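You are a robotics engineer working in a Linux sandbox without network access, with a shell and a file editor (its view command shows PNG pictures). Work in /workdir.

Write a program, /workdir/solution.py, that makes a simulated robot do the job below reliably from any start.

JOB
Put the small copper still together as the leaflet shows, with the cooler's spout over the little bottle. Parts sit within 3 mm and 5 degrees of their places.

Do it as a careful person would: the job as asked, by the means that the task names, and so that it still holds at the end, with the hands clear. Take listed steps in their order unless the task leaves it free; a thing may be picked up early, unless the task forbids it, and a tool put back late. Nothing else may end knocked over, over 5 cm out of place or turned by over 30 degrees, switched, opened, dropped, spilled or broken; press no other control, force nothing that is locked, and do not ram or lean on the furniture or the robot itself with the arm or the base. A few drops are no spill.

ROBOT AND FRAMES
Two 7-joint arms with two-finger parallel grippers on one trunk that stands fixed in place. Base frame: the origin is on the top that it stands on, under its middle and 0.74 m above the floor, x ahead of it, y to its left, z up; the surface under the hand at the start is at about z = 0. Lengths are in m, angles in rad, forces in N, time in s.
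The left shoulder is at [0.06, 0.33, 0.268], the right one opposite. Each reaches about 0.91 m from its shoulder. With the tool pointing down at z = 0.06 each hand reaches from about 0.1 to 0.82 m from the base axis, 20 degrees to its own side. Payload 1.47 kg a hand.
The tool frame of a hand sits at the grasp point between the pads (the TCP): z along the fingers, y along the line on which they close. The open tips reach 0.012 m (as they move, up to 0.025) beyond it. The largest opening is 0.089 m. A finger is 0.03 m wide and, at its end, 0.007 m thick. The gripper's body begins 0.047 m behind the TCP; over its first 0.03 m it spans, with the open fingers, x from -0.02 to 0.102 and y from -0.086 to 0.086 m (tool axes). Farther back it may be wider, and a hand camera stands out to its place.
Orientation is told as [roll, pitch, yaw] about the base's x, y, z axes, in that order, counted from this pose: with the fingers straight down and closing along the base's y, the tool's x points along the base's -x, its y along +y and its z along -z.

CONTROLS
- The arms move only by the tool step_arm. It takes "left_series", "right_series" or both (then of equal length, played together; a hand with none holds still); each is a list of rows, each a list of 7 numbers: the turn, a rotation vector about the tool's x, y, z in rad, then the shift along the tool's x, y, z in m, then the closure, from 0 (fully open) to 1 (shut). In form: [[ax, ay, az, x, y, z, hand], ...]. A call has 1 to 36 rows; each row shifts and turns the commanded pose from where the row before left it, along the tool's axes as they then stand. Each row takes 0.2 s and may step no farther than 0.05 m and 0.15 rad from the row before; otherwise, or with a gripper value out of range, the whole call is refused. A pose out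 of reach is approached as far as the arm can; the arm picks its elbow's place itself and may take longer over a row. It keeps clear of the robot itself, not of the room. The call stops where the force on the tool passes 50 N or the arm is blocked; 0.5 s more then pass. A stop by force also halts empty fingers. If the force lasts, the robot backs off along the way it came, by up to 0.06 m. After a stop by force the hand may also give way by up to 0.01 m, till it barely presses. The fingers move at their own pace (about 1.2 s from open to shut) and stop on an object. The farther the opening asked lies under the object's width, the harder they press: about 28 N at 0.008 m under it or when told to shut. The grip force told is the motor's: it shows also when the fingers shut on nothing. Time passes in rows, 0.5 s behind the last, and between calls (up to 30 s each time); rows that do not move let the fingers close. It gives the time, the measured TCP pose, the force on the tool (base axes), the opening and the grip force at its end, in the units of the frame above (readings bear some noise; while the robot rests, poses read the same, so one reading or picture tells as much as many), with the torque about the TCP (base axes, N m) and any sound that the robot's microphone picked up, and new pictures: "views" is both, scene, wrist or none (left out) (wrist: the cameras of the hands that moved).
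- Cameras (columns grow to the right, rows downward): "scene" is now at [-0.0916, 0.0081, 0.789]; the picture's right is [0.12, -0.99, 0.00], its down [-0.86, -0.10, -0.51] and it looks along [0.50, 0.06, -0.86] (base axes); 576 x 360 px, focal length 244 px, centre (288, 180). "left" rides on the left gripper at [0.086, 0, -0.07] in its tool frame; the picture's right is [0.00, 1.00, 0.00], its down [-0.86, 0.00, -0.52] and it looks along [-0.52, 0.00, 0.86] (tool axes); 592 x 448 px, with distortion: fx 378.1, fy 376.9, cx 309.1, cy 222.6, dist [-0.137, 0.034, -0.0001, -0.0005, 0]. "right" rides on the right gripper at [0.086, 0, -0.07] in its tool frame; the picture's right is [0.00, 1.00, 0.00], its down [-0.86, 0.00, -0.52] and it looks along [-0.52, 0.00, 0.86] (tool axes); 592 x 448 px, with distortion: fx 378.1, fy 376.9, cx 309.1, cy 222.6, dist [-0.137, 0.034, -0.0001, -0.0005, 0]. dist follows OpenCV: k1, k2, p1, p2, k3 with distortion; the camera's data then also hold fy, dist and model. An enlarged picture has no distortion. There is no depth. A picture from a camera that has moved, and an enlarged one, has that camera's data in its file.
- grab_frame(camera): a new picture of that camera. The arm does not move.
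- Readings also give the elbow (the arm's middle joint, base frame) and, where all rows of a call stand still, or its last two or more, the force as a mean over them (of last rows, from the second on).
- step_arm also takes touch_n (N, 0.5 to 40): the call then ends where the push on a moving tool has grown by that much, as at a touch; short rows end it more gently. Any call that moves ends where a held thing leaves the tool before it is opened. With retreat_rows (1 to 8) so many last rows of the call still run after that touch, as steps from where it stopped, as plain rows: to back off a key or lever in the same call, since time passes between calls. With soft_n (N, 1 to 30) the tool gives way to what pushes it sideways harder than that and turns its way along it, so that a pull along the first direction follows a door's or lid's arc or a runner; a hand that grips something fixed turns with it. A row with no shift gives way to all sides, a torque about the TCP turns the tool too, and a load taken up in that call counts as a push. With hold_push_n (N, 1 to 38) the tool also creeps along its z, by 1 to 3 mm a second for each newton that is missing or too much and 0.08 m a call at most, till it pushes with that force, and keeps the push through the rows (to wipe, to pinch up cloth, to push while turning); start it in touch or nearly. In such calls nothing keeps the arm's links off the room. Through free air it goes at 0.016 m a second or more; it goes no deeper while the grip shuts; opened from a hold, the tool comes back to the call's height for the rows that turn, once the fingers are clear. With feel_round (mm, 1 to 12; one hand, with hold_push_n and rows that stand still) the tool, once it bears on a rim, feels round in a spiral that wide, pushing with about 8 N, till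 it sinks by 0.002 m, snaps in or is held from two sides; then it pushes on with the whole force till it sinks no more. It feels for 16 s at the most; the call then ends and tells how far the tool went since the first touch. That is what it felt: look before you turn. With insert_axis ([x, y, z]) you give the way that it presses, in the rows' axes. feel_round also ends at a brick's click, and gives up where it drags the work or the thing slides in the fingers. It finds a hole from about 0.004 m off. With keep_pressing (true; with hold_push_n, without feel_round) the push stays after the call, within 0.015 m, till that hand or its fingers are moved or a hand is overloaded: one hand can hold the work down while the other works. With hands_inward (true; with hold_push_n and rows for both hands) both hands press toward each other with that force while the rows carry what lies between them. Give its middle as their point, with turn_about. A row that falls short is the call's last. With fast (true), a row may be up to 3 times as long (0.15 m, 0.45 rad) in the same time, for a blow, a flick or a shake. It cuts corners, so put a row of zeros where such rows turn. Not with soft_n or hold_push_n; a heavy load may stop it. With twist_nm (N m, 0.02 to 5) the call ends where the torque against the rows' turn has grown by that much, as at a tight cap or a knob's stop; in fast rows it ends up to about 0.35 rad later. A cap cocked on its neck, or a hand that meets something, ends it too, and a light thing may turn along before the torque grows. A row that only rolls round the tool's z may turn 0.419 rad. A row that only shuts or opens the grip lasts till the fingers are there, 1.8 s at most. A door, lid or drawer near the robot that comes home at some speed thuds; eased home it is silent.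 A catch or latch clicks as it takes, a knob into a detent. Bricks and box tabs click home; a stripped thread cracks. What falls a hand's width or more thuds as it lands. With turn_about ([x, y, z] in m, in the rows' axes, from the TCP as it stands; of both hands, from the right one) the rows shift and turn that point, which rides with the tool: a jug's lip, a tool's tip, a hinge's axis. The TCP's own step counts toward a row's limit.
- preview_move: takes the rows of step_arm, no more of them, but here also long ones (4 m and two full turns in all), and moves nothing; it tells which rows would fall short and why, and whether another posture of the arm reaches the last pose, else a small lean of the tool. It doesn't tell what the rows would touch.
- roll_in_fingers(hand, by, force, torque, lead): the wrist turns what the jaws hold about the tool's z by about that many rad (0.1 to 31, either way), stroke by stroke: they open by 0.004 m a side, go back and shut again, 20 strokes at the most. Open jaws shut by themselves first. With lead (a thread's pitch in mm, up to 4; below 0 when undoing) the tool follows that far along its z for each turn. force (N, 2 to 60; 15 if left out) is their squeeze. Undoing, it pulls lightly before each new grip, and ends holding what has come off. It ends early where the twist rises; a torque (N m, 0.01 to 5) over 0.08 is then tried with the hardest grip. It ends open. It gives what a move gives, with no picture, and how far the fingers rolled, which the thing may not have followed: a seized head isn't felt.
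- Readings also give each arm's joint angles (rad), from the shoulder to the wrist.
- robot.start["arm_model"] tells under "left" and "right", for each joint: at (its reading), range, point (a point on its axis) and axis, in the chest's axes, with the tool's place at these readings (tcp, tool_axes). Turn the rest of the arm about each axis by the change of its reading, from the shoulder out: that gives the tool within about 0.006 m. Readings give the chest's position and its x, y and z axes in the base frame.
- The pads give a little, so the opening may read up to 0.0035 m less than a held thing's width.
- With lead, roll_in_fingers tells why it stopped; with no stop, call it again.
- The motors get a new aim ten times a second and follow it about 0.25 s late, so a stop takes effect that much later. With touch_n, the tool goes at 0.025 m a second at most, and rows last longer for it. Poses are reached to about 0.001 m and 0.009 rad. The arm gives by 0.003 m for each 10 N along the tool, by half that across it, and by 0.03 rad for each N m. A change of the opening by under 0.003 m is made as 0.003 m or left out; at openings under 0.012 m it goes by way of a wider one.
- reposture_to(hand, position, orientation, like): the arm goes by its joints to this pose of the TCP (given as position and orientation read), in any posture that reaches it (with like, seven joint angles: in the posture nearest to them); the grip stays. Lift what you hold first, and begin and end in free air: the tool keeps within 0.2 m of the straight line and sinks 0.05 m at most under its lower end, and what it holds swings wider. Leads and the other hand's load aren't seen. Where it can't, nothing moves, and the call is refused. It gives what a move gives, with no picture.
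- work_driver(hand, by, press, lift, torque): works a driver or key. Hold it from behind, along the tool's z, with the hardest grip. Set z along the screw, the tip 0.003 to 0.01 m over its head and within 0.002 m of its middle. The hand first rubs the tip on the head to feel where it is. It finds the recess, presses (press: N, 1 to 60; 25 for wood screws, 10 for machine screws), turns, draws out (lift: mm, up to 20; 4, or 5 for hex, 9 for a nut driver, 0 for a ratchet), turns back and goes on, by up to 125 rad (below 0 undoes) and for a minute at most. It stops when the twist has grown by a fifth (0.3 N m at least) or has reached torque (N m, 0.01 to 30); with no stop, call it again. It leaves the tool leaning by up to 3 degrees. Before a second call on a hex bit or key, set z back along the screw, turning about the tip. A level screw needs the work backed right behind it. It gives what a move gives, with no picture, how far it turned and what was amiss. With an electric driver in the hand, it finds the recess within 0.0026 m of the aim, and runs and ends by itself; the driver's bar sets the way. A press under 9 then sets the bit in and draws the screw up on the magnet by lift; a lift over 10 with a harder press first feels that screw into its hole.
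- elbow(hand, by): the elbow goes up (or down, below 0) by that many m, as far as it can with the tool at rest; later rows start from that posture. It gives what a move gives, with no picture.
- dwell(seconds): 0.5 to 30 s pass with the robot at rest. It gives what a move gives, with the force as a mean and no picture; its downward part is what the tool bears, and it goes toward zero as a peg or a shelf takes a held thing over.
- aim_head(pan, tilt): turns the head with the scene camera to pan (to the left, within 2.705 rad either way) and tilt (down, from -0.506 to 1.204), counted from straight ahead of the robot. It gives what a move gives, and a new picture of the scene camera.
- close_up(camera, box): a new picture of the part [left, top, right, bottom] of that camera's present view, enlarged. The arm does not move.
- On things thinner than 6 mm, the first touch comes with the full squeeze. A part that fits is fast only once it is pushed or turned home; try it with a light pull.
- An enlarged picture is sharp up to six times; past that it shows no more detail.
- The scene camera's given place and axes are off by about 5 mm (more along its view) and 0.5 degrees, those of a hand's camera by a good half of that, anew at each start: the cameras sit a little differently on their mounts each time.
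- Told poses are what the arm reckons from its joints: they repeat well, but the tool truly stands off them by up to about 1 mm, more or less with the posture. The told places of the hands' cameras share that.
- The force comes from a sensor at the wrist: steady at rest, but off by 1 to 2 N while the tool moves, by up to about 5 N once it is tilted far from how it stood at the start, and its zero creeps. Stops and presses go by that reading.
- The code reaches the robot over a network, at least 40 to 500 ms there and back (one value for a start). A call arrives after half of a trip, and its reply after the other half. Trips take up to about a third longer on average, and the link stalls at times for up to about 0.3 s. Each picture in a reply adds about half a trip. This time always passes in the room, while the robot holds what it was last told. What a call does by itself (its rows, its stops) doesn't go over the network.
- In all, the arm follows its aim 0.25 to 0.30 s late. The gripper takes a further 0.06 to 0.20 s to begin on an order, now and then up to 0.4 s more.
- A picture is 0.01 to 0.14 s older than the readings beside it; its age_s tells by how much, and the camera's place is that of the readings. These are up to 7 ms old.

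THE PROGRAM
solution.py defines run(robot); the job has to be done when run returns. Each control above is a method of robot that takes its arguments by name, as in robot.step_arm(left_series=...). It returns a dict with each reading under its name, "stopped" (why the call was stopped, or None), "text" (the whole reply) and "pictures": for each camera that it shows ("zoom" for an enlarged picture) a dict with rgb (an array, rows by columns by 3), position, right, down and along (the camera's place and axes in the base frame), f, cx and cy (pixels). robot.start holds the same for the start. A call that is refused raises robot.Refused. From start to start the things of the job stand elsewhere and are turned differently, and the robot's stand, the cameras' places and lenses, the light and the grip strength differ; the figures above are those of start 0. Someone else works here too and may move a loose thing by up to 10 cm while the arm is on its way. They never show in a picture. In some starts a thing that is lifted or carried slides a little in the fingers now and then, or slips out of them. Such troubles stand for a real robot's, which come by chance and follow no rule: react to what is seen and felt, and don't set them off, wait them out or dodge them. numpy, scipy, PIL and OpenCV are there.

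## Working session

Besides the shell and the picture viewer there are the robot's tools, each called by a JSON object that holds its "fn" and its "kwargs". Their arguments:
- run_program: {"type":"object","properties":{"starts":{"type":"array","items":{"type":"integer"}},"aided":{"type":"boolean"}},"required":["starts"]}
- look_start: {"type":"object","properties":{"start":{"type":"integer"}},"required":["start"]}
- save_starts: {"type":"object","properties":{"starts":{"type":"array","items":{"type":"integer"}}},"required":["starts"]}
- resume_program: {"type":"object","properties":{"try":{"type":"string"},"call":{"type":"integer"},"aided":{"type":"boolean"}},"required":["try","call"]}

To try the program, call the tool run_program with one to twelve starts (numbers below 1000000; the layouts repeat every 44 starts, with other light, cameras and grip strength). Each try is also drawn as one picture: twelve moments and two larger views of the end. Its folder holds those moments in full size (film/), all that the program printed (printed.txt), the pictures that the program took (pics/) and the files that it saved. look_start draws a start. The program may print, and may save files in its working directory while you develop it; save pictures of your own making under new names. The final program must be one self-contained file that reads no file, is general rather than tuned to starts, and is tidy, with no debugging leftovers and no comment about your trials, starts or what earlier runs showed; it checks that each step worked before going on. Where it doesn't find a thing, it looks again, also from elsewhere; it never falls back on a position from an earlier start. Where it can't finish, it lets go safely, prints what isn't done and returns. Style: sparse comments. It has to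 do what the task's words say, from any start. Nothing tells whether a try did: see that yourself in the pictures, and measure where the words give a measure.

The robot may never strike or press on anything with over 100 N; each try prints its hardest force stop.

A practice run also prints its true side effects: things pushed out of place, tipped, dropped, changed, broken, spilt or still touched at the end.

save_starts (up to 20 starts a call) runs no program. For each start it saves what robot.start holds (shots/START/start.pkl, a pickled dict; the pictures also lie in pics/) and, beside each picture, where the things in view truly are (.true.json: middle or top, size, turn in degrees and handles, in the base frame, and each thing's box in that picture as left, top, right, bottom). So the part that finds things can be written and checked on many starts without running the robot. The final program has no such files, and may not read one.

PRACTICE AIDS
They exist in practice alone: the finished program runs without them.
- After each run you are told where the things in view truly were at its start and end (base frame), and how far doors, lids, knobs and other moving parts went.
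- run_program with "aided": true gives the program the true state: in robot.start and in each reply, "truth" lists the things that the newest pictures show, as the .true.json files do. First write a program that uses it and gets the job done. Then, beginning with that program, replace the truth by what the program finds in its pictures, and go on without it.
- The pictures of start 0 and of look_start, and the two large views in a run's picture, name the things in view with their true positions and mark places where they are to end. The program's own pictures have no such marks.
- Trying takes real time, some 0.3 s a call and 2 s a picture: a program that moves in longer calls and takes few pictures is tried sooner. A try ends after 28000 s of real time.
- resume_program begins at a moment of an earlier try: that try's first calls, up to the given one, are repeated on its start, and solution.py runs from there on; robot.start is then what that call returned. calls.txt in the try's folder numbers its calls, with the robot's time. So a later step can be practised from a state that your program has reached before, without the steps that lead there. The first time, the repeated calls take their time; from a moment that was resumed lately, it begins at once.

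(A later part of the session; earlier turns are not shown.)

```bash
cd /workdir; cat /tmp/mc.txt | cut -c1-170; grep -E "PLAN|REPOST|TRAVEL|STOP|NOTE|False|lost|NOT|None|MISFITS|lower (inf|[0-9][0-9])|MOVED|GONE|in tool \[[^]]*[0-9][0-9]\." runs/027_start45/log.txt | grep -v TOUCH | cut -c1-170
```

```text
== bottle 8 of 8 162s
== pipe 8 of 8 80s
== head 8 of 8 67s
== burner 8 of 8 768s
== column 8 of 8 154s
== drum 8 of 8 408s
== cooler 8 of 8 22s
== boiler 8 of 8 26s
 122  22   found burner NOT
 349  36 PLAN burner 140s r w35 c13.8 pick (356 33 63) lean 1 to -25 cam 111 place (336 168 55) lean 15 to -90 cam -180 STAGING burner
 433  58 PUT burner True misfit inf lost
 549  79 PLAN burner 31s l w35 c5.1 pick (362 181 46) lean 17 to 21 cam -1 place (371 296 40) lean 75 to 90 cam -90 STAGING burner
 646 103 PLAN burner 4s l w10 c2.1 pick (371 280 64) lean 0 to 94 cam 45 place (360 25 70) lean 0 to -180 cam 45
 670 112       STOP step_arm stopped in row 9 (left hand): the held thing left the tool
 670 112   TRAVEL FAILED left (360 25 130) lean 0 to -180 cam 45 [-0.4 -0.4  0.8  2.7  0.4  0.8  0.9]
 687 118 PUT burner False misfit inf lost
 776 139 PLAN burner 12s l w10 c2.6 pick (366 245 64) lean 0 to -142 cam 92 place (360 25 70) lean 0 to -180 cam 90
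 854 159 PLAN drum 12s r w58 c1.6 pick (267 261 58) lean 15 to -114 cam 66 place (359 20 70) lean 15 to -105 cam 75
 932 180 PLAN boiler 4s l w53 c1.1 pick (478 77 95) lean 0 to 113 cam 57 place (360 25 153) lean 0 to -180 cam 60
1004 201 PLAN column 5s l w53 c0.8 pick (481 261 57) lean 0 to 85 cam -124 place (360 25 187) lean 0 to -180 cam -120
1153 221 PLAN head 81s l w58 c8.0 pick (152 -206 33) lean 27 to 136 cam -21 place (364 32 216) lean 90 to 60 cam 60
1179 229   TRAVEL FAILED left (364 32 271) lean 90 to 60 cam 60 [ 0.8  0.5  0.7  2.2 -1.3  0.6  2.1]
1191 230   TRAVEL FAILED left (153 -206 89) lean 28 to 137 cam -22 [ 0.8  0.5  0.7  2.2 -1.3  0.6  2.1]
1195 230   TRAVEL FAILED left (153 -206 118) lean 28 to 137 cam -22 [ 0.8  0.5  0.7  2.2 -1.3  0.6  2.1]
1223 238 PUT head False misfit 121.72 [-175.1 -240.6 -140.2] mm [ -29.6 -112.4   -3.7] deg
1259 239 PLAN head 34s l w58 c8.8 pick (167 -208 41) lean 29 to 137 cam 162 place (362 33 200) lean 90 to 75 cam -105
1285 248       STOP step_arm stopped in row 14 (left hand): the held thing left the tool
1285 248   TRAVEL FAILED left (362 33 255) lean 90 to 75 cam -105 [ 0.6  0.4  0.8  2.2 -1.4  0.4 -0.9]
1304 254 PUT head False misfit inf lost
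1542 275 PLAN head 158s l w58 c12.1 pick (161 -219 45) lean 24 to 27 cam -15 place (416 241 53) lean 45 to 90 cam 90 STAGING head
1640 298 PUT head True misfit inf lost
1740 319 PLAN head 15s l w58 c5.3 pick (421 220 49) lean 16 to -95 cam -90 place (362 33 218) lean 75 to 75 cam -105
1934 340 PLAN bottle 112s l w28 c9.0 pick (209 -291 34) lean 14 to 38 cam 178 place (407 227 46) lean 15 to 45 cam -135 STAGING bottle
2043 363 PLAN bottle 11s r w28 c4.5 pick (388 214 43) lean 44 to -135 cam 45 place (309 -94 67) lean 45 to 135 cam 135
2076 369 PLAN bottle 8s l w28 c6.0 pick (389 214 44) lean 29 to -136 cam -135 place (306 -92 66) lean 60 to 135 cam -45
2169 388   TRAVEL FAILED left (280 550 400) lean 0 to -180 cam -94 [ 0.9 -0.1  0.3  2.7 -2.5  0.6  2.8]
2191 389     REPOSTURE left [-0.2 -0.9  0.7  2.2 -2.1 -0.8  2.5]
2202 391 PUT bottle False misfit 0.77 [ 0.4 -0.1  2.3] mm [-0.1  0.  90.2] deg
2212 392 PLAN cooler 8s r w54 c1.5 pick (335 -319 73) lean 0 to 114 cam -49 place (377 -105 183) lean 0 to -180 cam 180
2293 413 PUT cooler False misfit 0.86 [2.5 0.6 0. ] mm [0.  0.  1.1] deg
2334 421 MISFITS 0.21 0.15 0.06 0.22 0.24 0.55 0.67 105.98
2341 421 PLAN pipe 7s r w18 c1.1 pick (440 -285 113) lean 0 to 90 cam -90 place (369 -40 302) lean 0 to 98 cam -82
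2455 449 MISFITS 0.21 0.15 0.03 0.12 0.19 0.56 0.44 0.06
```

```bash
cd /workdir && ls && wc -l src/*.py
```

```text
dev
pics
runs
shots
solution.py
src
start0
tab.py
   307 src/a_geometry.py
   130 src/b_models.py
   236 src/c_edges.py
   198 src/d_search.py
    78 src/e_arm.py
   110 src/f_rig.py
   294 src/g_world.py
   320 src/h_plan.py
   304 src/i_job.py
  1977 total
```

```bash
cd /workdir && cat src/h_plan.py
```

```text
# ---------------------------------------------------------------- planning grasps and routes

STANDOFF = 0.075
HEADROOM = 0.025  # for a part that slides down in the fingers on its way
SPINS = spin(np.radians(np.arange(0, 360, 15)))
LINE_OF_SIGHT = np.pad(spaced(CAMERA_IN_TOOL[:3, 3], 0.03 * UP, 0.012), ((0, 0), (0, 1)))


@dataclass
class Transfer:
    part: Part
    hand: str
    grasp: np.ndarray  # the tool's pose in the part's frame
    width: float
    goal: np.ndarray
    cost: float


def pad_placings(part, width, low, high, slant, depth):
    """Tool poses with the pads on a stretch of a part and their tips that far past its axis, the firmest first.

    Each comes with its cost, and with what it costs more while the part hangs sideways from the pads.
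    """
    axes, line = rot([0, slant, 0]) @ DOWNWARD, np.outer(np.linspace(low, high, 41), UP)
    found = []
    for height in np.arange(low - 0.012, high + 0.0125, 0.002):
        pose = frame(height * UP - (fingertip(width) - depth) * axes[:, 2], axes)
        x, _, z = apply(inverse(pose), line).T
        inset = np.minimum(0.015 - np.abs(x), 0.0225 - np.abs(fingertip(width) - 0.0225 - z))
        deepest = inset.max()
        touching = inset > min(0, deepest - 0.003)
        held = touching.mean() * (high - low)
        if held > 0.005 and deepest > (0.004 if depth > 0 else depth - 0.001):
            lever = np.linalg.norm(line[touching].mean(0) - part.body.middle)
            found.append((0.009 / held + (0.004 / min(deepest, 0.012) if deepest > 0.004 else 5 - 200 * deepest),
                          1.5 * lever / held, pose))
    return sorted(found, key=lambda option: option[0] + option[1] * np.sin(slant) ** 2 / 2)


@lru_cache(None)
def grasps(part):
    """Ways to hold a part, each at every spin about its axis: tool poses in its frame, openings and both costs."""
    found = []
    for (radius, low, high), slant in product(part.grips, np.radians(np.arange(-180, 180, 15))):
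        width, kept = round(2 * radius, 4), []
        balls = np.concatenate([gripper(width).balls, CAMERA.balls])
        needed = balls[:, 3] + np.where(balls[:, 2] < -0.03, 5 * MM, -0.4 * MM)
        for depth in (0.013, 0.008, 0.004, 0.001, -0.14 * radius):
            before = len(kept)
            for cost, sideways, pose in pad_placings(part, width, low, high, slant, depth):
                distinct = len(kept) < before + 3 and all(
                    np.linalg.norm(pose[:3, 3] - other) > (1.9 if i < before else 7) * MM
                    for i, other in enumerate(kept))
                if distinct and np.all(part.body.distance(apply(pose, balls[:, :3])) > needed):
                    kept.append(pose[:3, 3])
                    costs = np.full(len(SPINS), cost)
                    if not part.round:
                        tube = [(Shape(part.shape.solids[1]), np.eye(4))]
                        costs[clearance(carried(SPINS @ pose, hand_balls(width)), tube, 3 * MM) < 2 * MM] = np.inf
                    if part is COOLER:
                        eyes = apply(SPINS @ pose, CAMERA_IN_TOOL[None, :3, 3])[:, 0]
                        costs += 0.8 * ramp(np.abs(heading(eyes)), 1.8, 2.2) + 0.9 * (radius < 0.02)
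                    found.append((SPINS @ pose, [width] * len(SPINS), costs, [sideways] * len(SPINS)))
    return tuple(map(np.array, zip(*found)))


def crosswise_grasps(part):
    """Like grasps, but closing along the part's z. They serve only to get a lying part out of a tight place."""
    found = []
    for (x, low, high), depth in product(part.spans, (0.005, 0.002, 0)):
        width = round(high - low, 4)
        poses = backed(frame([x, 0, (low + high) / 2]) @ SPINS @ frame(axes=rot([np.pi / 2, 0, 0])),
                       fingertip(width) - depth)
        poses = np.array([poses, poses @ spin(np.pi)])
        gaps = clearance(carried(poses, gripper(width).balls), [(part.shape, np.eye(4))])
        found += [(tools, [width] * len(SPINS), np.where(gap > -0.5 * MM, 3 - 400 * depth, np.inf), 0 * gap)
                  for tools, gap in zip(poses, gaps)]
    return tuple(map(np.array, zip(*found)))


def backed(tools, distance):
    return tools @ frame(-distance * UP)


def lean_cost(tools):
    lean = angle_between(tools[..., :3, 2], -UP)
    return np.where(lean < 1.65, 0.8 * lean + 0.7 * lean ** 2, np.inf)


def detours(start, goal, floor, rolls):
    """Paths between two tool poses: above a floor, at many heights, bowed to either side or drawn off the robot."""
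    ends = np.array([start, goal])
    sideways = unit(np.cross(UP, goal[:3, 3] - start[:3, 3]))
    heights = np.arange(max(ends[:, 2, 3].min(), floor), ends[:, 2, 3].max() + 0.3, 0.045)
    nearest = {0, 0.24 * (ends[:, 0, 3].min() < 0.22)}
    for height, x, bow, roll in product(heights, nearest, (0, 0.07, -0.07, 0.15, -0.15), rolls):
        a, b = shifted(ends, np.maximum([x, -np.inf, height] - ends[:, :3, 3], 0))
        legs = glide(start, a), glide(a, b, roll, bow * sideways + abs(a[2, 3] - b[2, 3]) / np.pi * UP), glide(b, goal)
        yield np.concatenate([piece for leg in legs for piece in (leg, leg[-1:])])


class Planner:
    def __init__(self, rig, world):
        self.rig, self.world = rig, world
        self.setbacks = {part: [] for part in PARTS}

    def obstacles(self, hand, without=None):
        other, = set(HANDS) - {hand}
        return self.world.things(without) + [self.rig.arm_shape(other)] + [
            (shape, self.rig.tool(other)) for shape in (gripper(FULL_OPENING), CAMERA)]

    def arm_gap(self, hand, joints, things):
        arm = self.rig.arms[hand]
        return clearance(arm.balls(joints)[..., arm.link >= 3, :], things, 0.06)

    def strain(self, hand, tools, widths, things):
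        """How awkward tool poses are to move into and out of; infinite where the hand or the arm can't be."""
        arm, cost, gaps = self.rig.arms[hand], np.full(len(tools), np.inf), np.full(len(tools), 0.012)
        for width, distance in product(np.unique(widths), (0, STANDOFF / 2, STANDOFF)):
            pick = (widths == width) & (gaps > 1.5 * MM)
            balls = carried(backed(tools[pick], distance), hand_balls(width))
            gaps[pick] = np.minimum(gaps[pick], clearance(balls, things, 0.012))
        free = gaps > 1.5 * MM
        if free.any():
            tools, joints, worst = tools[free], HOME + [1, 0, 0, 0, 0, 0, 0], 0
            for poses, rounds in ((tools, 30), (backed(tools, STANDOFF), 6), (shifted(tools, 0.06 * UP), 6)):
                joints, reached = arm.solve(poses, joints, rounds, rounds - 3)
                slack = arm.slack(np.column_stack([joints[:, :6], wrap(joints[:, 6])]))
                gap = self.arm_gap(hand, joints, things)
                span = np.linalg.norm(backed(poses, 0.25)[:, :3, 3] - arm.shoulder, axis=-1)
                awkward = 2 * ramp(slack, 0.7, 0) ** 2 + 1.5 * ramp(gap, 0.06, 0) ** 2 + 2 * ramp(span, 0.4, 0.75) ** 2
                worst = np.maximum(worst, np.where(reached & (slack > 0.03) & (gap > 0.005), awkward, np.inf))
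            sight = clearance(carried(shifted(tools, 0.04 * UP), LINE_OF_SIGHT), things, 0.012)
            cost[free] = worst + 0.003 / gaps[free] - 0.25 + 1.5 * ramp(sight, 0.012, 0)
        return cost

    def has_room(self, transfer, tool):
        """Whether the hand fits at a pose, and the arm can go straight there as it now stands."""
        rig, hand = self.rig, transfer.hand
        track = rig.arms[hand].follow(glide(rig.tool(hand), tool), rig.joints(hand))
        things = self.obstacles(hand, transfer.part)
        return (track is not None and self.arm_gap(hand, track, things[len(ROBOT):]).min() > -8 * MM
                and clearance(carried(tool, hand_balls(transfer.width)), things) > -1 * MM)

    def opening(self, transfer, tool):
        """How wide the fingers may open on the way to a pose or back from it."""
        tools, things = backed(tool, np.linspace(0, STANDOFF, 4)[:, None]), self.obstacles(transfer.hand, transfer.part)
        for width in np.minimum(transfer.width + GAPE * np.array([2.5, 1.7]), FULL_OPENING):
            if clearance(carried(tools, gripper(width).balls), things).min() > 3 * MM:
                return width
        return transfer.width + GAPE

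    def transfers(self, part, goals, any_spin, surcharges=0, ways=grasps):
        """Ways to take a part from where it is to one of the goal poses, about the easiest first."""
        held, widths, costs, sideways = ways(part)
        costs = costs + sideways * np.hypot(*self.world.poses[part][:2, 2])
        picks, places = self.world.poses[part] @ held, goals[:, None, None] @ held
        for width, pick in self.setbacks[part]:
            alike = np.sum(picks[..., :3, :3] * pick[:3, :3], axis=(-1, -2)) > 2.6
            near = np.linalg.norm(picks[..., :3, 3] - pick[:3, 3], axis=-1) < 0.04
            costs = costs + near * (0.5 * (widths == width) + 2.5 * alike)
        before, after = np.nonzero(np.eye(len(SPINS)) + any_spin)
        turn = angle_between(picks[..., :3, 1][:, before], places[..., :3, 1][:, :, after])
        hope = (costs + lean_cost(picks))[:, before] + lean_cost(places)[:, :, after] + 0.08 * turn
        hope += np.reshape(surcharges, (-1, 1, 1))
        strains = {hand: (np.full(picks.shape[:-2], np.nan), np.full(places.shape[:-2], np.nan)) for hand in HANDS}
        offered = -np.inf
        for bound in hope.min() + np.array([0.7, 1.6, 3, np.inf]):
            goal, style, pair = np.nonzero(hope < bound)
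            totals = []
            for hand, known in strains.items():
                total = hope[goal, style, pair]
                for tools, strain, index in zip((picks, places), known,
                                                ((style, before[pair]), (goal, style, after[pair]))):
                    new = np.zeros(strain.shape, bool)
                    new[tuple(axis[total < np.inf] for axis in index)] = True
                    new &= np.isnan(strain)
                    strain[new] = self.strain(hand, tools[new], np.broadcast_to(widths, new.shape)[new],
                                              self.obstacles(hand, part))
                    total = total + np.nan_to_num(strain[index], nan=np.inf, posinf=np.inf)
                totals.append(total)
            totals = np.array(totals)
            sides, chosen = np.nonzero((totals >= offered) & (totals < bound))
            for side, i in sorted(zip(sides, chosen), key=lambda at: totals[at]):
                yield Transfer(part, list(HANDS)[side], held[style[i], before[pair[i]]], widths[style[i], 0],
                               goals[goal[i]] @ SPINS[after[pair[i]] - before[pair[i]]], totals[side, i])
            offered = bound

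    def raised(self, hand, part, pose):
        """How far a part must rise from a pose to be free of everything."""
        rises = np.arange(0.03, 0.125, 0.005)
        balls = carried(shifted(pose, np.outer(rises, UP)), part.shape.balls)
        return rises[np.argmax(clearance(balls, self.obstacles(hand, part), 0.018))] * UP

    def routes(self, hand, joints, stops, width, part=None, grasp=None):
        """Paths between the first two stops that keep clear of things, from which the arm can go straight on through
        the other stops. Each comes with that way on and the joints at its end.

        Roomy ones come first, and among those the low and short ones, so that a part wouldn't fall far.
        """
        arm, things, (start, goal) = self.rig.arms[hand], self.obstacles(hand, part), stops[:2]
        onward = np.concatenate([goal[None], *map(glide, stops[1:], stops[2:])])
        balls = [gripper(width).balls, CAMERA.balls] + ([carried(inverse(grasp), part.shape.balls)] if part else [])
        balls = np.concatenate(balls)
        first, last = clearance(carried(np.array([start, goal]), balls), things) - 3 * MM
        tracks = {roll: arm.follow(glide(start, goal, roll), joints) for roll in (0, 2 * np.pi, -2 * np.pi)}
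        rolls = [roll for roll, track in tracks.items() if track is None or arm.slack(track[-1]) > -0.5]
        paths = sorted(detours(start, goal, 0 if part else 0.2, rolls), key=lambda path: path[:, 2, 3].sum())
        gaps, tried = np.full(len(paths), np.inf), 0
        for margin in np.minimum([0.025, 0.007], min(first, max(last, -2 * MM))):
            for i, path in enumerate(paths):
                for poses in (path[2::6], halved(path)):
                    if gaps[i] >= margin:
                        gaps[i] = min(gaps[i], clearance(carried(poses, balls), things).min())
                if gaps[i] >= margin and tried < 40:
                    gaps[i], tried, track = -np.inf, tried + 1, arm.follow([*path, *onward], joints)
                    if track is not None and arm.slack(track[3:]).min() >= 0:
                        room = self.arm_gap(hand, track, self.world.things(part)[len(ROBOT):])
                        there = room[len(path):].min()
                        if there > 3 * MM and room.min() > min(0.03, room[0], there) - 3 * MM:
                            yield path, onward, track[-1]

    def placing(self, transfer, goal, headroom=HEADROOM):
        """The tool's stops for putting a part at a goal: above it, at it and drawn back."""
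        place, rise = goal @ transfer.grasp, self.raised(transfer.hand, transfer.part, goal) + headroom * UP
        return shifted(place, rise), place, backed(place, STANDOFF)

    def rehearse(self, transfer):
        """The path to the part, if the arm can take it there and on to its goal, and whether it can take it at all."""
        part, hand, width, rig = transfer.part, transfer.hand, transfer.width, self.rig
        taking = self.placing(transfer, self.world.poses[part], 0)[::-1]
        for path, onward, joints in islice(self.routes(hand, rig.joints(hand), [rig.tool(hand), *taking],
                                                       min(width + GAPE, FULL_OPENING)), 3):
            if rig.allows(hand, np.concatenate([path, onward])):
                stops = [taking[-1], *self.placing(transfer, transfer.goal)]
                carries = islice(self.routes(hand, joints, stops, width, part, transfer.grasp), 3)
                done = any(rig.allows(hand, np.concatenate([path, onward, *carry])) for *carry, _ in carries)
                return path if done else None, True
        return None, False

    def choose(self, part, goals, any_spin, limit=np.inf, **options):
        """The easiest transfer that the arm can do, with the path to the part. Ends like failed ones are skipped."""
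        blamed = []
        for transfer in self.transfers(part, goals, any_spin, **options) if len(goals) else ():
            if len(blamed) >= 36 or transfer.cost > limit:
                break
            hand, ends = transfer.hand, (self.world.poses[part] @ transfer.grasp, transfer.goal @ transfer.grasp)
            if all(sum(share for side, pose, share in blamed
                       if side == hand and np.all(np.less(apart(end, pose), (0.06, 0.33)))) < 1 for end in ends):
                path, takes = self.rehearse(transfer)
                if path is not None:
                    return transfer, path
                blamed += [(hand, ends[0], 0.34 if takes else 1), (hand, ends[1], float(takes))]
        return None

    def way_round(self, part, spots):
        """How far a part is carried if it gets to its seat by way of each spot."""
        return sum(np.linalg.norm(spots - pose[:3, 3], axis=-1)
                   for pose in (self.world.poses[part], self.world.seat(part)))

    def free_spots(self, part, count):
        """Level, open places to set a part down, the roomiest near its way first."""
        spots = apply(self.world.board, lattice(np.arange(-0.15, 0.18, 0.015), np.arange(-0.42, 0.42, 0.015),
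                                                [0]).reshape(-1, 3)) * [1, 1, 0]
        levels = self.world.ground(spots[:, None] + (part.shape.radius + 0.01) * around(np.arange(0, 6.3, 0.5)))
        spots[:, 2] = levels[:, 0]
        spots = spots[(np.ptp(levels, axis=1) == 0) & (levels[:, 0] < PLATE_TOP * MM)]
        things = [thing for thing in self.world.things(part) if thing[0] not in (FURNITURE, BOARD)]
        posts = np.pad(spots[:, None] + np.outer([0.02, 0.06, 0.12], UP), ((0, 0), (0, 0), (0, 1)))
        room = clearance(posts, things, 0.2)
        merit = np.minimum(room, 0.13) - 0.1 * self.way_round(part, spots)
        chosen = []
        for i in np.argsort(-merit):
            if room[i] > np.abs(part.shape.bounds[:, :2]).max() + 0.02 and all(
                    np.linalg.norm(spots[i] - spot) > 0.09 for spot in chosen):
                chosen.append(spots[i])
        return np.array(chosen[:count]).reshape(-1, 3)

    def put_aside(self, part, limit=np.inf):
        """A transfer that stands a part in an open place, or the pipe in its holder."""
        if part is PIPE:
            return self.choose(part, (self.world.board @ PIPE_IN_HOLDER)[None], False, limit)
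        spots = self.free_spots(part, 6)
        return self.choose(part, frame(spots), True, limit, surcharges=self.way_round(part, spots) - 0.5)

    def plan(self, part):
        """The next transfer that gets a part to its seat: straight there, or first to a better stance on the table."""
        blocker, seat = self.world.in_the_way(part), self.world.seat(part)[None]
        if blocker:
            return self.put_aside(blocker)
        return (self.choose(part, seat, part.round, 6) or (part is not PIPE and self.put_aside(part, 7.5))
                or self.choose(part, seat, part.round, 10) or self.lay_better(part)
                or self.choose(part, seat, part.round) or self.make_room(part))

    def lay_better(self, part):
        """A transfer that lays a part in an open place, turned so that it is easy to take it further from there."""
        pose, lies, onward_costs = self.world.poses[part], [], []
        any_spin = pose[2, :3] @ SEATS[part][2, :3] < (0.7 if part.round else -0.3)
        stance = frame(axes=rot([0, np.pi / 2, 0]) if any_spin else pose[:3, :3]) @ frame(-part.shape.middle)
        spots = self.free_spots(part, 5)
        for (spot, way), turn in product(zip(spots, self.way_round(part, spots)), SPINS[::3]):
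            self.world.poses[part], = rested(part.shape, shifted(turn @ stance, spot)[None], self.world.ground)
            goals = self.world.seat(part)[None] if part is PIPE else frame(spot[None])
            for onward in islice(self.transfers(part, goals, part is not PIPE), 1):
                lies.append(self.world.poses[part])
                onward_costs.append(onward.cost + 2 * way)
        self.world.poses[part] = pose
        lies = np.array(lies)
        return (self.choose(part, lies, any_spin, surcharges=onward_costs) or len(part.spans) and
                self.choose(part, lies, any_spin, surcharges=onward_costs, ways=crosswise_grasps))

    def make_room(self, part):
        """A transfer that takes away the loose part that stands closest to this one."""
        balls = carried(self.world.poses[part], part.shape.balls)
        gaps = {other: clearance(balls, [(other.shape, pose)], 0.1) for other, pose in self.world.poses.items()
                if other not in (part, PIPE) and self.world.misfit(other) > 3}
        nearest = min(gaps, key=gaps.get, default=None)
        return nearest and gaps[nearest] < 0.08 and self.put_aside(nearest)
```

```bash
cd /workdir && cat src/i_job.py
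```

```text
# ---------------------------------------------------------------- the job

PARKING = {hand: frame((0.28, 0.55 * side, 0.4), upright_tool(1.5 * side)) for hand, side in HANDS.items()}
TRIES, NEARLY = 10, 0.75
SEARCH_ORDER = (BOTTLE, DRUM, BOILER, COLUMN, COOLER, HEAD, BURNER, PIPE)

# Rounds of looks for the left hand, mirrored for the right one: x and y looked at, distance and yaw.
TOURS = ([(0.3, 0.3, 0.52, 1.57), (0.33, 0, 0.46, 3.0), (0.33, 0, 0.46, 1.57), (0.33, 0, 0.46, 0)],
         [(0.46, 0.3, 0.42, 2.8), (0.25, 0.35, 0.42, 0.3), (0.2, 0.08, 0.42, 1.0)],
         [(0.5, 0.08, 0.4, 1.3), (0.3, 0.42, 0.4, 3.6), (0.16, 0.15, 0.4, 0)])


class Stuck(Exception):
    pass


class Job:
    def __init__(self, robot):
        self.rig, self.world = Rig(robot), World()
        self.planner = Planner(self.rig, self.world)
        self.scene = self.earlier = None
        self.tries = dict.fromkeys(PARTS, 0)

    def travel(self, hand, stops, part=None, grasp=None):
        """Goes to the first stop, in such a way that the arm can go on through the others."""
        rig = self.rig
        for path, *_ in islice(self.planner.routes(hand, rig.joints(hand), [rig.tool(hand), *stops], rig.width(hand),
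                                                   part, grasp), 4):
            if rig.allows(hand, path):
                return rig.follow(hand, self.paced(np.array([rig.tool(hand), *path]), part, grasp)[1:])
        return False

    @staticmethod
    def paced(path, part, grasp):
        """A part is carried slowly, and more so on its side, so that it wouldn't roll far if it fell."""
        if part is None:
            return path
        return halved(path if (path @ inverse(grasp) @ inverse(SEATS[part]))[:, 2, 2].min() > 0.85 else halved(path))

    def park(self, hand):
        rig, goal = self.rig, PARKING[hand]
        if apart(rig.tool(hand), goal)[0] > 0.02 and not self.travel(hand, [goal]):
            rig.slide(hand, shifted(rig.tool(hand), max(0.42 - rig.tool(hand)[2, 3], 0.02) * UP), touch_n=8)
        if np.abs(rig.joints(hand) - HOME).max() > 0.3:
            rig.reposture(hand, goal)

    def overview(self):
        for hand in HANDS:
            self.park(hand)
        self.scene = self.rig.look("scene", 244 * 1.8 / self.rig.robot.start["pictures"]["scene"]["f"])
        return self.scene

    def scene_close_up(self, point, zoom):
        local = apply(inverse(self.scene.pose), point)
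        return self.rig.look("scene", zoom, local[:2] / local[2])

    def look_from(self, hand, poses):
        views = [self.rig.look(hand) for pose in poses if self.travel(hand, [pose])]
        self.park(hand)
        return views

    def tour(self, looks):
        middle, views = self.world.board[1, 3], []
        for hand, side in HANDS.items():
            views += self.look_from(hand, [looking_at([x, side * y + middle * (1 - y / 0.45), 0.01], distance,
                                                      side * yaw, 0.25) for x, y, distance, yaw in looks])
        return views

    def get_bearings(self):
        """Finds the stand and the leaflet, and calibrates the cameras on the way. Returns the views that it took."""
        world = self.world
        for pan, tilt in ((0, 1.05), (0.15, 0.95), (-0.15, 1.15)):
            self.rig.call("aim_head", pan=pan, tilt=tilt)
            scene = self.overview()
            if world.find_stand(scene):
                world.find_leaflet(scene)
                views = [scene, *self.tour(TOURS[0])]
                if world.calibrate(views, self.rig.mount):
                    world.find_leaflet(scene)
                    return views
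        raise Stuck("the stand can't be found")

    def take_stock(self):
        """Checks that things are where they were, and looks for the parts that are not."""
        world, tours = self.world, TOURS
        if world.stand is not None and world.stand_is_there(self.overview()):
            views = [self.scene]
        else:
            seated = [part for part in PARTS if world.misfit(part) < 2]
            views, tours = self.get_bearings(), ((), *TOURS[1:])
            world.poses.update({part: world.seat(part) for part in seated})
        if PIPE not in world.poses and not world.former[PIPE]:
            world.poses[PIPE] = world.board @ PIPE_IN_HOLDER
        for part in reversed(PARTS):
            if part in world.poses and not world.is_covered(part) and world.is_gone(part, self.scene):
                world.lose(part)
        for looks, bar in zip(tours, (1.2, 1.05, 0.9)):
            missing = [part for part in SEARCH_ORDER if part not in world.poses]
            if missing:
                views += self.tour(looks)
                world.search(missing, views, changed_places(self.earlier or self.scene, self.scene, 3), bar)
        if len(world.poses) == len(PARTS):
            self.earlier = self.scene

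    def holds(self, transfer):
        return abs(self.rig.width(transfer.hand) - transfer.width) < 4 * MM

    def let_go(self, hand, opening):
        self.rig.grip(hand, opening)
        self.rig.slide(hand, backed(self.rig.tool(hand), STANDOFF), touch_n=12)

    def set_down(self, hand):
        """Lowers whatever the fingers hold till it rests."""
        self.rig.grip(hand, 0)
        if self.rig.width(hand) > 2 * MM:
            self.rig.sink(hand, self.rig.tool(hand), self.rig.tool(hand)[2, 3])

    def confirm(self, part, fresh, older=()):
        """Corrects a part's pose from views. If no fresh one shows it about there, it counts as lost."""
        world, before = self.world, self.world.poses[part]
        support = world.refine(part, [*fresh, *older], 2 * MM)
        gap = np.linalg.norm(apply(before - world.poses[part], part.shape.middle))
        angle = angle_between(before[:3, 2], world.poses[part][:3, 2])
        if support[:len(fresh)].max() > 0.23 and gap < 6 * MM and angle < 0.15:
            return True
        world.poses[part] = before
        world.lose(part)
        return False

    def take(self, transfer, path):
        rig, part, hand = self.rig, transfer.part, transfer.hand
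        rig.grip(hand, transfer.width + GAPE)
        if not (rig.follow(hand, path) and self.confirm(part, [rig.look(hand)], [self.scene])):
            return False
        pick = self.world.poses[part] @ transfer.grasp
        if not self.planner.has_room(transfer, pick):
            return False
        opening = self.planner.opening(transfer, pick)
        rig.grip(hand, opening)
        rig.slide(hand, backed(pick, STANDOFF - 0.01))
        if rig.slide(hand, pick, touch_n=5):
            rig.grip(hand, 0)
            if self.holds(transfer):
                return True
        self.let_go(hand, opening)
        return False

    def lower(self, hand, place):
        """Lowers the held part onto its place. Returns how far above that it came to rest, if it did."""
        rig, above = self.rig, shifted(place, 0.019 * UP)
        if rig.slide(hand, above, touch_n=5) and not rig.sink(hand, above, 0.025):
            return np.inf
        return rig.tool(hand)[2, 3] - place[2, 3]

    def carry(self, transfer, goal):
        """Takes the held part to just above a pose."""
        return self.holds(transfer) and self.travel(transfer.hand, self.planner.placing(transfer, goal),
                                                    transfer.part, transfer.grasp)

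    def line_up(self, transfer, goal):
        """Looks how the part sits in the fingers above a pose, and makes up for it if it has slipped far.

        Returns the hand's view with the part masked, if all is well.
        """
        rig, part, hand = self.rig, transfer.part, transfer.hand
        for _ in range(3):
            if not self.holds(transfer) or abs(transfer.grasp[2, 1]) > 0.5:
                break
            tool = rig.tool(hand)
            views = [rig.look(hand), self.scene_close_up(apply(tool @ inverse(transfer.grasp), part.shape.middle), 5)]
            grasp, support = self.world.gauge(part, tool, transfer.grasp, views)
            if support < 0.24:
                break
            transfer.grasp = grasp
            if np.all(np.less(apart(tool, self.planner.placing(transfer, goal)[0]), (0.014, 0.2))):
                return views[0].masked((part.shape, tool @ inverse(grasp)))
            if not self.carry(transfer, goal):
                break
        return None

    def seat(self, transfer):
        """Lowers the held part into its seat, with a new look at both before each try."""
        rig, part, hand = self.rig, transfer.part, transfer.hand
        for lenience in (0.4, 1, 1):
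            view = self.line_up(transfer, transfer.goal)
            if not view:
                break
            aim = self.world.sight_seat(part, view, lenience)
            above, place, _ = self.planner.placing(
                transfer, frame(aim[:3, 3], (transfer.goal if part.round else aim)[:3, :3]))
            if not self.planner.has_room(transfer, place):
                break
            rig.slide(hand, above)
            if self.lower(hand, place) < 3 * MM:
                return True
            rig.slide(hand, above)
        return False

    def deposit(self, transfer, goal):
        """Sets the held part down on the table, from above a pose and as near to that as the hand has room for."""
        rig, hand = self.rig, transfer.hand
        if self.line_up(transfer, goal) and self.planner.has_room(transfer, goal @ transfer.grasp):
            rig.slide(hand, self.planner.placing(transfer, goal)[0], touch_n=5)
        self.set_down(hand)

    def take_back(self, transfer, origin):
        """Returns a part to where it came from: as it stood there, or else as it now hangs in the fingers."""
        rig, hand = self.rig, transfer.hand
        rig.grip(hand, 0)
        transfer.width = max(rig.width(hand), 8 * MM)
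        if self.carry(transfer, origin):
            self.deposit(transfer, origin)
        else:
            self.carry(transfer, frame(origin[:3, 3] + 0.03 * UP, (rig.tool(hand) @ inverse(transfer.grasp))[:3, :3]))
            self.set_down(hand)

    def put(self, transfer):
        """Takes the held part to its goal, or else back, and looks how it stands. Tells whether it got there."""
        rig, world, part, hand = self.rig, self.world, transfer.part, transfer.hand
        origin = world.lose(part)
        rig.slide(hand, shifted(rig.tool(hand), self.planner.raised(hand, part, origin)))
        arrived = self.carry(transfer, transfer.goal)
        if arrived and apart(transfer.goal, world.seat(part))[0] > 1 * MM:
            self.deposit(transfer, transfer.goal)
        elif not (arrived and self.seat(transfer)):
            arrived = False
            self.take_back(transfer, origin)
        world.poses[part] = rig.tool(hand) @ inverse(transfer.grasp)
        if rig.width(hand) < 2 * MM:
            world.lose(part)
        self.let_go(hand, self.planner.opening(transfer, rig.tool(hand)))
        view = rig.look(hand)
        self.park(hand)
        if part in world.poses:
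            self.confirm(part, [view, self.scene_close_up(apply(world.poses[part], part.shape.middle), 5)])
        return arrived and not NEARLY < world.misfit(part) < 3

    def advance(self, part):
        """Makes one transfer toward seating a part. A grasp that didn't work out is avoided next time."""
        plan = part in self.world.poses and self.planner.plan(part)
        if not plan:
            self.tries[part] += 2
            if part in self.world.poses:
                self.world.lose(part)
            return
        transfer, path = plan
        setbacks = self.planner.setbacks[transfer.part]
        setbacks.append((transfer.width, self.world.poses[transfer.part] @ transfer.grasp))
        if self.take(transfer, path) and self.put(transfer):
            setbacks.clear()

    def inspect(self):
        """Measures the still from three sides."""
        middle = apply(self.world.stand, 0.17 * UP)
        views = [self.scene_close_up(middle, 3)]
        for hand, side in HANDS.items():
            views += self.look_from(hand, [looking_at(middle, 0.36, 4.4 * side, -0.15)])
        for part in PARTS:
            if self.world.misfit(part) < 3 and not (part in (BURNER, DRUM) and self.world.is_covered(part)):
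                self.world.refine(part, views, 1.5 * MM)

    def undone(self):
        """The parts not in place. One that is nearly too far off and still on top counts as such for a few tries."""
        misfits = [self.world.misfit(part) for part in PARTS]
        return [part for i, part in enumerate(PARTS)
                if misfits[i] > (NEARLY if self.tries[part] < 3 and min(misfits[i + 1:] + [np.inf]) > 2 else 1)]

    def assemble(self):
        while True:
            self.take_stock()
            if all(self.world.misfit(part) < 2 for part in self.undone()[:1]):
                self.inspect()
            if not self.undone():
                return
            part = self.undone()[0]
            self.tries[part] += 1
            if self.tries[part] > TRIES:
                raise Stuck("the %s won't go into place" % part.name)
            try:
                self.advance(part)
            except self.rig.robot.Refused:
                self.withdraw()

    def withdraw(self):
        """Sets down what the hands hold, and takes them out of the way."""
        for hand in HANDS:
            with suppress(self.rig.robot.Refused):
                if self.rig.closure[hand] == 1:
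                    self.set_down(hand)
                    self.let_go(hand, self.rig.width(hand) + 2 * GAPE)
                self.park(hand)


def run(robot):
    job = Job(robot)
    try:
        job.assemble()
        print("The still is assembled.")
    except (Stuck, robot.Refused) as reason:
        print("Stopped: %s. Not in place: %s." % (reason, ", ".join(part.name for part in job.undone())))
    finally:
        job.withdraw()
```

```bash
cd /workdir && cat src/e_arm.py src/f_rig.py
```

```text
# ---------------------------------------------------------------- kinematics

HOME = np.array([0, -0.6, -0.45, 2, -0.27, 1.7, -2.1])


class Arm:
    def __init__(self, start, hand):
        model = start["arm_model"][hand]
        chest = frame(start["chest position"], np.array(start["chest axes"]).T)
        self.rest, self.limits = np.array(model["at"]), np.array(model["range"]).T
        self.points, self.axes = apply(chest, model["point"]), unit(model["axis"] @ chest[:3, :3].T)
        self.tool = tool_pose(start, hand)
        self.twists = np.zeros((7, 4, 4))
        self.twists[:, :3, :3] = np.cross(np.eye(3), self.axes[:, None])
        self.twists[:, :3, 3] = np.cross(self.points, self.axes)
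        self.shoulder, _, _, elbow, wrist, _, flange = self.points
        knee = wrist + 0.18 * self.axes[4] * np.sign(self.axes[4] @ (elbow - wrist))
        runs = [(0, self.shoulder - 0.06 * self.axes[1], self.shoulder + 0.06 * self.axes[1], 0.056),
                (2, self.shoulder, elbow, 0.064), (3, elbow, knee, 0.075), (3, knee, wrist, 0.058),
                (4, wrist - 0.06 * self.axes[5], wrist + 0.06 * self.axes[5], 0.045),
                (5, flange - 0.13 * self.tool[:3, 2], flange, 0.045)]
        table = np.array([[link, *centre, radius] for link, a, b, radius in runs for centre in spaced(a, b, 0.045)])
        self.link, self.centres, self.radii = table[:, 0].astype(int), table[:, 1:4], table[:, 4]

    def links(self, joints):
        turn = (joints - self.rest)[..., None, None]
        moves = np.eye(4) + np.sin(turn) * self.twists + (1 - np.cos(turn)) * (self.twists @ self.twists)
        for i in range(1, 7):
            moves[..., i, :, :] = moves[..., i - 1, :, :] @ moves[..., i, :, :]
        return moves

    def balls(self, joints):
        moves = self.links(joints)[..., self.link, :3, :]
        centres = (moves[..., :3] @ self.centres[..., None])[..., 0] + moves[..., 3]
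        return np.concatenate([centres, np.broadcast_to(self.radii[:, None], centres.shape[:-1] + (1,))], -1)

    def solve(self, poses, joints, rounds, homing=0):
        """Joint angles for a list of tool poses, and whether they reach. The last joint isn't limited.

        The joints move as little as they can, as the robot's do. In the first homing rounds the elbow is drawn up.
        """
        joints = np.array(np.broadcast_to(joints, (len(poses), 7)))
        for i in range(rounds + 1):
            moves = self.links(joints)
            tool = moves[:, 6] @ self.tool
            error = np.concatenate([poses[:, :3, 3] - tool[:, :3, 3],
                                    0.3 * rotvec(poses[:, :3, :3] @ np.swapaxes(tool[:, :3, :3], 1, 2))], -1)
            if i == rounds:
                return joints, np.linalg.norm(error, axis=-1) < 3 * MM
            axes = (moves[..., :3, :3] @ self.axes[..., None])[..., 0]
            points = (moves[..., :3, :3] @ self.points[..., None])[..., 0] + moves[..., :3, 3]
            transposed = np.concatenate([np.cross(axes, tool[:, None, :3, 3] - points), 0.3 * axes], -1)
            jacobian = np.swapaxes(transposed, 1, 2)
            ease = (i < homing) * ((HOME - joints) * [0, 0.15, 0.06, 0, 0.04, 0, 0])[..., None]
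            step = ease + transposed @ np.linalg.solve(jacobian @ transposed + 2e-4 * np.eye(6),
                                                       error[..., None] - jacobian @ ease)
            joints += step[..., 0] / np.maximum(np.abs(step).max(1) / 0.35, 1)
            joints[:, :6] = np.clip(joints[:, :6], *self.limits[:, :6])

    def follow(self, path, joints):
        """Joint angles along a path of tool poses, or None if it can't be followed."""
        track = []
        for pose in path:
            (joints,), (reached,) = self.solve(pose[None], joints, 4)
            if not reached:
                return None
            track.append(joints)
        return np.array(track)

    def slack(self, joints):
        return np.minimum(joints - self.limits[0], self.limits[1] - joints).min(-1)


def tool_pose(reading, hand):
    return frame(reading[hand + "_position"],
                 Rotation.from_euler("xyz", reading[hand + "_orientation"]).as_matrix() @ DOWNWARD)


# ---------------------------------------------------------------- the robot

HANDS = {"left": 1, "right": -1}
CAMERA_IN_TOOL = frame((0.086, 0, -0.07), np.array([[0, 1, 0], [-0.8561, 0, -0.5168], [-0.5168, 0, 0.8561]]).T)


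def glide(a, b, roll=0.0, bow=(0, 0, 0), pitch=0.04):
    """Tool poses from a to b, in steps that make a row each. roll adds whole turns, bow bends the line."""
    tilt = rotvec(swing(a[:3, 2], b[:3, 2]))
    roll += rotvec((rot(tilt) @ a[:3, :3]).T @ b[:3, :3])[2]
    line = b[:3, 3] - a[:3, 3]
    pace = np.linalg.norm(line + np.outer([np.pi, -np.pi], bow), axis=1).max()
    count = 1 + int(max(pace / pitch, np.linalg.norm([*tilt, roll]) / 0.135))
    share = np.arange(1, count + 1)[:, None] / count
    return frame(a[:3, 3] + share * line + np.sin(np.pi * share) * bow,
                 rot(share * tilt) @ a[:3, :3] @ rot(share * roll * UP))


def halved(path):
    """The path with a pose put in between every two."""
    steps = inverse(path[:-1]) @ path[1:]
    between = path[:-1] @ frame(steps[:, :3, 3] / 2, rot(rotvec(steps[:, :3, :3]) / 2))
    return np.insert(path, np.arange(1, len(path)), between, axis=0)


def upright_tool(yaw, pitch=0.0):
    return Rotation.from_euler("xyz", [0, pitch, yaw]).as_matrix() @ DOWNWARD


def looking_at(spot, distance, yaw, pitch):
    axes = upright_tool(yaw, pitch)
    return frame(spot - axes @ apply(CAMERA_IN_TOOL, distance * UP), axes)


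class Rig:
    def __init__(self, robot):
        self.robot, self.state = robot, dict(robot.start)
        self.arms = {hand: Arm(robot.start, hand) for hand in HANDS}
        self.closure = dict.fromkeys(HANDS, 0.0)
        self.mount = {camera: (np.zeros(3), np.eye(4)) for camera in (*HANDS, "scene")}

    def call(self, control, **arguments):
        reply = getattr(self.robot, control)(**arguments)
        self.state.update(reply)
        return reply

    def tool(self, hand):
        return shifted(tool_pose(self.state, hand), self.mount[hand][0])

    def joints(self, hand):
        return np.array(self.state[hand + "_joint angles"])

    def width(self, hand):
        return max(0.0, round(self.state[hand + "_grip_width"], 4))

    def force(self, hand):
        return np.array(self.state[hand + "_wrist_force"])

    def arm_shape(self, hand):
        return Shape(Balls(self.arms[hand].balls(self.joints(hand)))), np.eye(4)

    def rows(self, hand, path):
        steps = inverse(np.array([self.tool(hand), *path[:-1]])) @ path
        return np.column_stack([rotvec(steps[:, :3, :3]), steps[:, :3, 3], [self.closure[hand]] * len(path)]).tolist()

    def allows(self, hand, path):
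        rows = self.rows(hand, path[np.unique(np.linspace(0, len(path) - 1, 36).astype(int))])
        try:
            return "every row is in reach" in self.robot.preview_move(**{hand + "_series": rows})["text"]
        except self.robot.Refused:
            return False

    def follow(self, hand, path, **guard):
        """Moves the tool through poses and tells whether it got to the last one."""
        for first in range(0, len(path), 36):
            piece = path[first:first + 36]
            stopped = self.call("step_arm", **{hand + "_series": self.rows(hand, piece)}, **guard)["stopped"]
            gap, angle = apart(self.tool(hand), piece[-1])
            if stopped or gap > 0.012 or angle > 0.06:
                return False
        return True

    def slide(self, hand, goal, pitch=0.04, **guard):
        return self.follow(hand, glide(self.tool(hand), goal, pitch=pitch), **guard)

    def sink(self, hand, start, depth):
        """Lowers the tool gently along the plumb line from a pose, and tells whether it touched something."""
        return not self.follow(hand, glide(start, shifted(start, -depth * UP), pitch=1.5 * MM), touch_n=4)

    def reposture(self, hand, goal):
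        self.call("reposture_to", hand=hand, position=goal[:3, 3].tolist(), like=HOME.tolist(),
                  orientation=Rotation.from_matrix(goal[:3, :3] @ DOWNWARD).as_euler("xyz").tolist())

    def grip(self, hand, opening):
        self.closure[hand] = float(np.clip(1 - opening / FULL_OPENING, 0, 1))
        self.call("step_arm", **{hand + "_series": [[0.0] * 6 + [self.closure[hand]]]})

    def look(self, camera, zoom=1.0, toward=(0, 0)):
        """A view through a camera, enlarged about a direction given as the slopes right and down from its axis."""
        whole = self.robot.start["pictures"][camera]
        size = np.array(whole["rgb"].shape[1::-1])
        reach = size / (2 * zoom)
        middle = np.clip([whole["cx"], whole["cy"]] + whole["f"] * np.array(toward), reach, size - reach)
        box = np.rint([*middle - reach, *middle + reach]).astype(int).tolist()
        picture = self.call("close_up", camera=camera, box=box)["pictures"]["zoom"]
        masks = [(gripper(self.width(hand), 1), self.tool(hand)) for hand in HANDS]
        masks += [(CAMERA, self.tool(hand)) for hand in HANDS if hand != camera]
        return View(camera, picture, self.mount, masks + [*map(self.arm_shape, HANDS), ROBOT[0]])
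```

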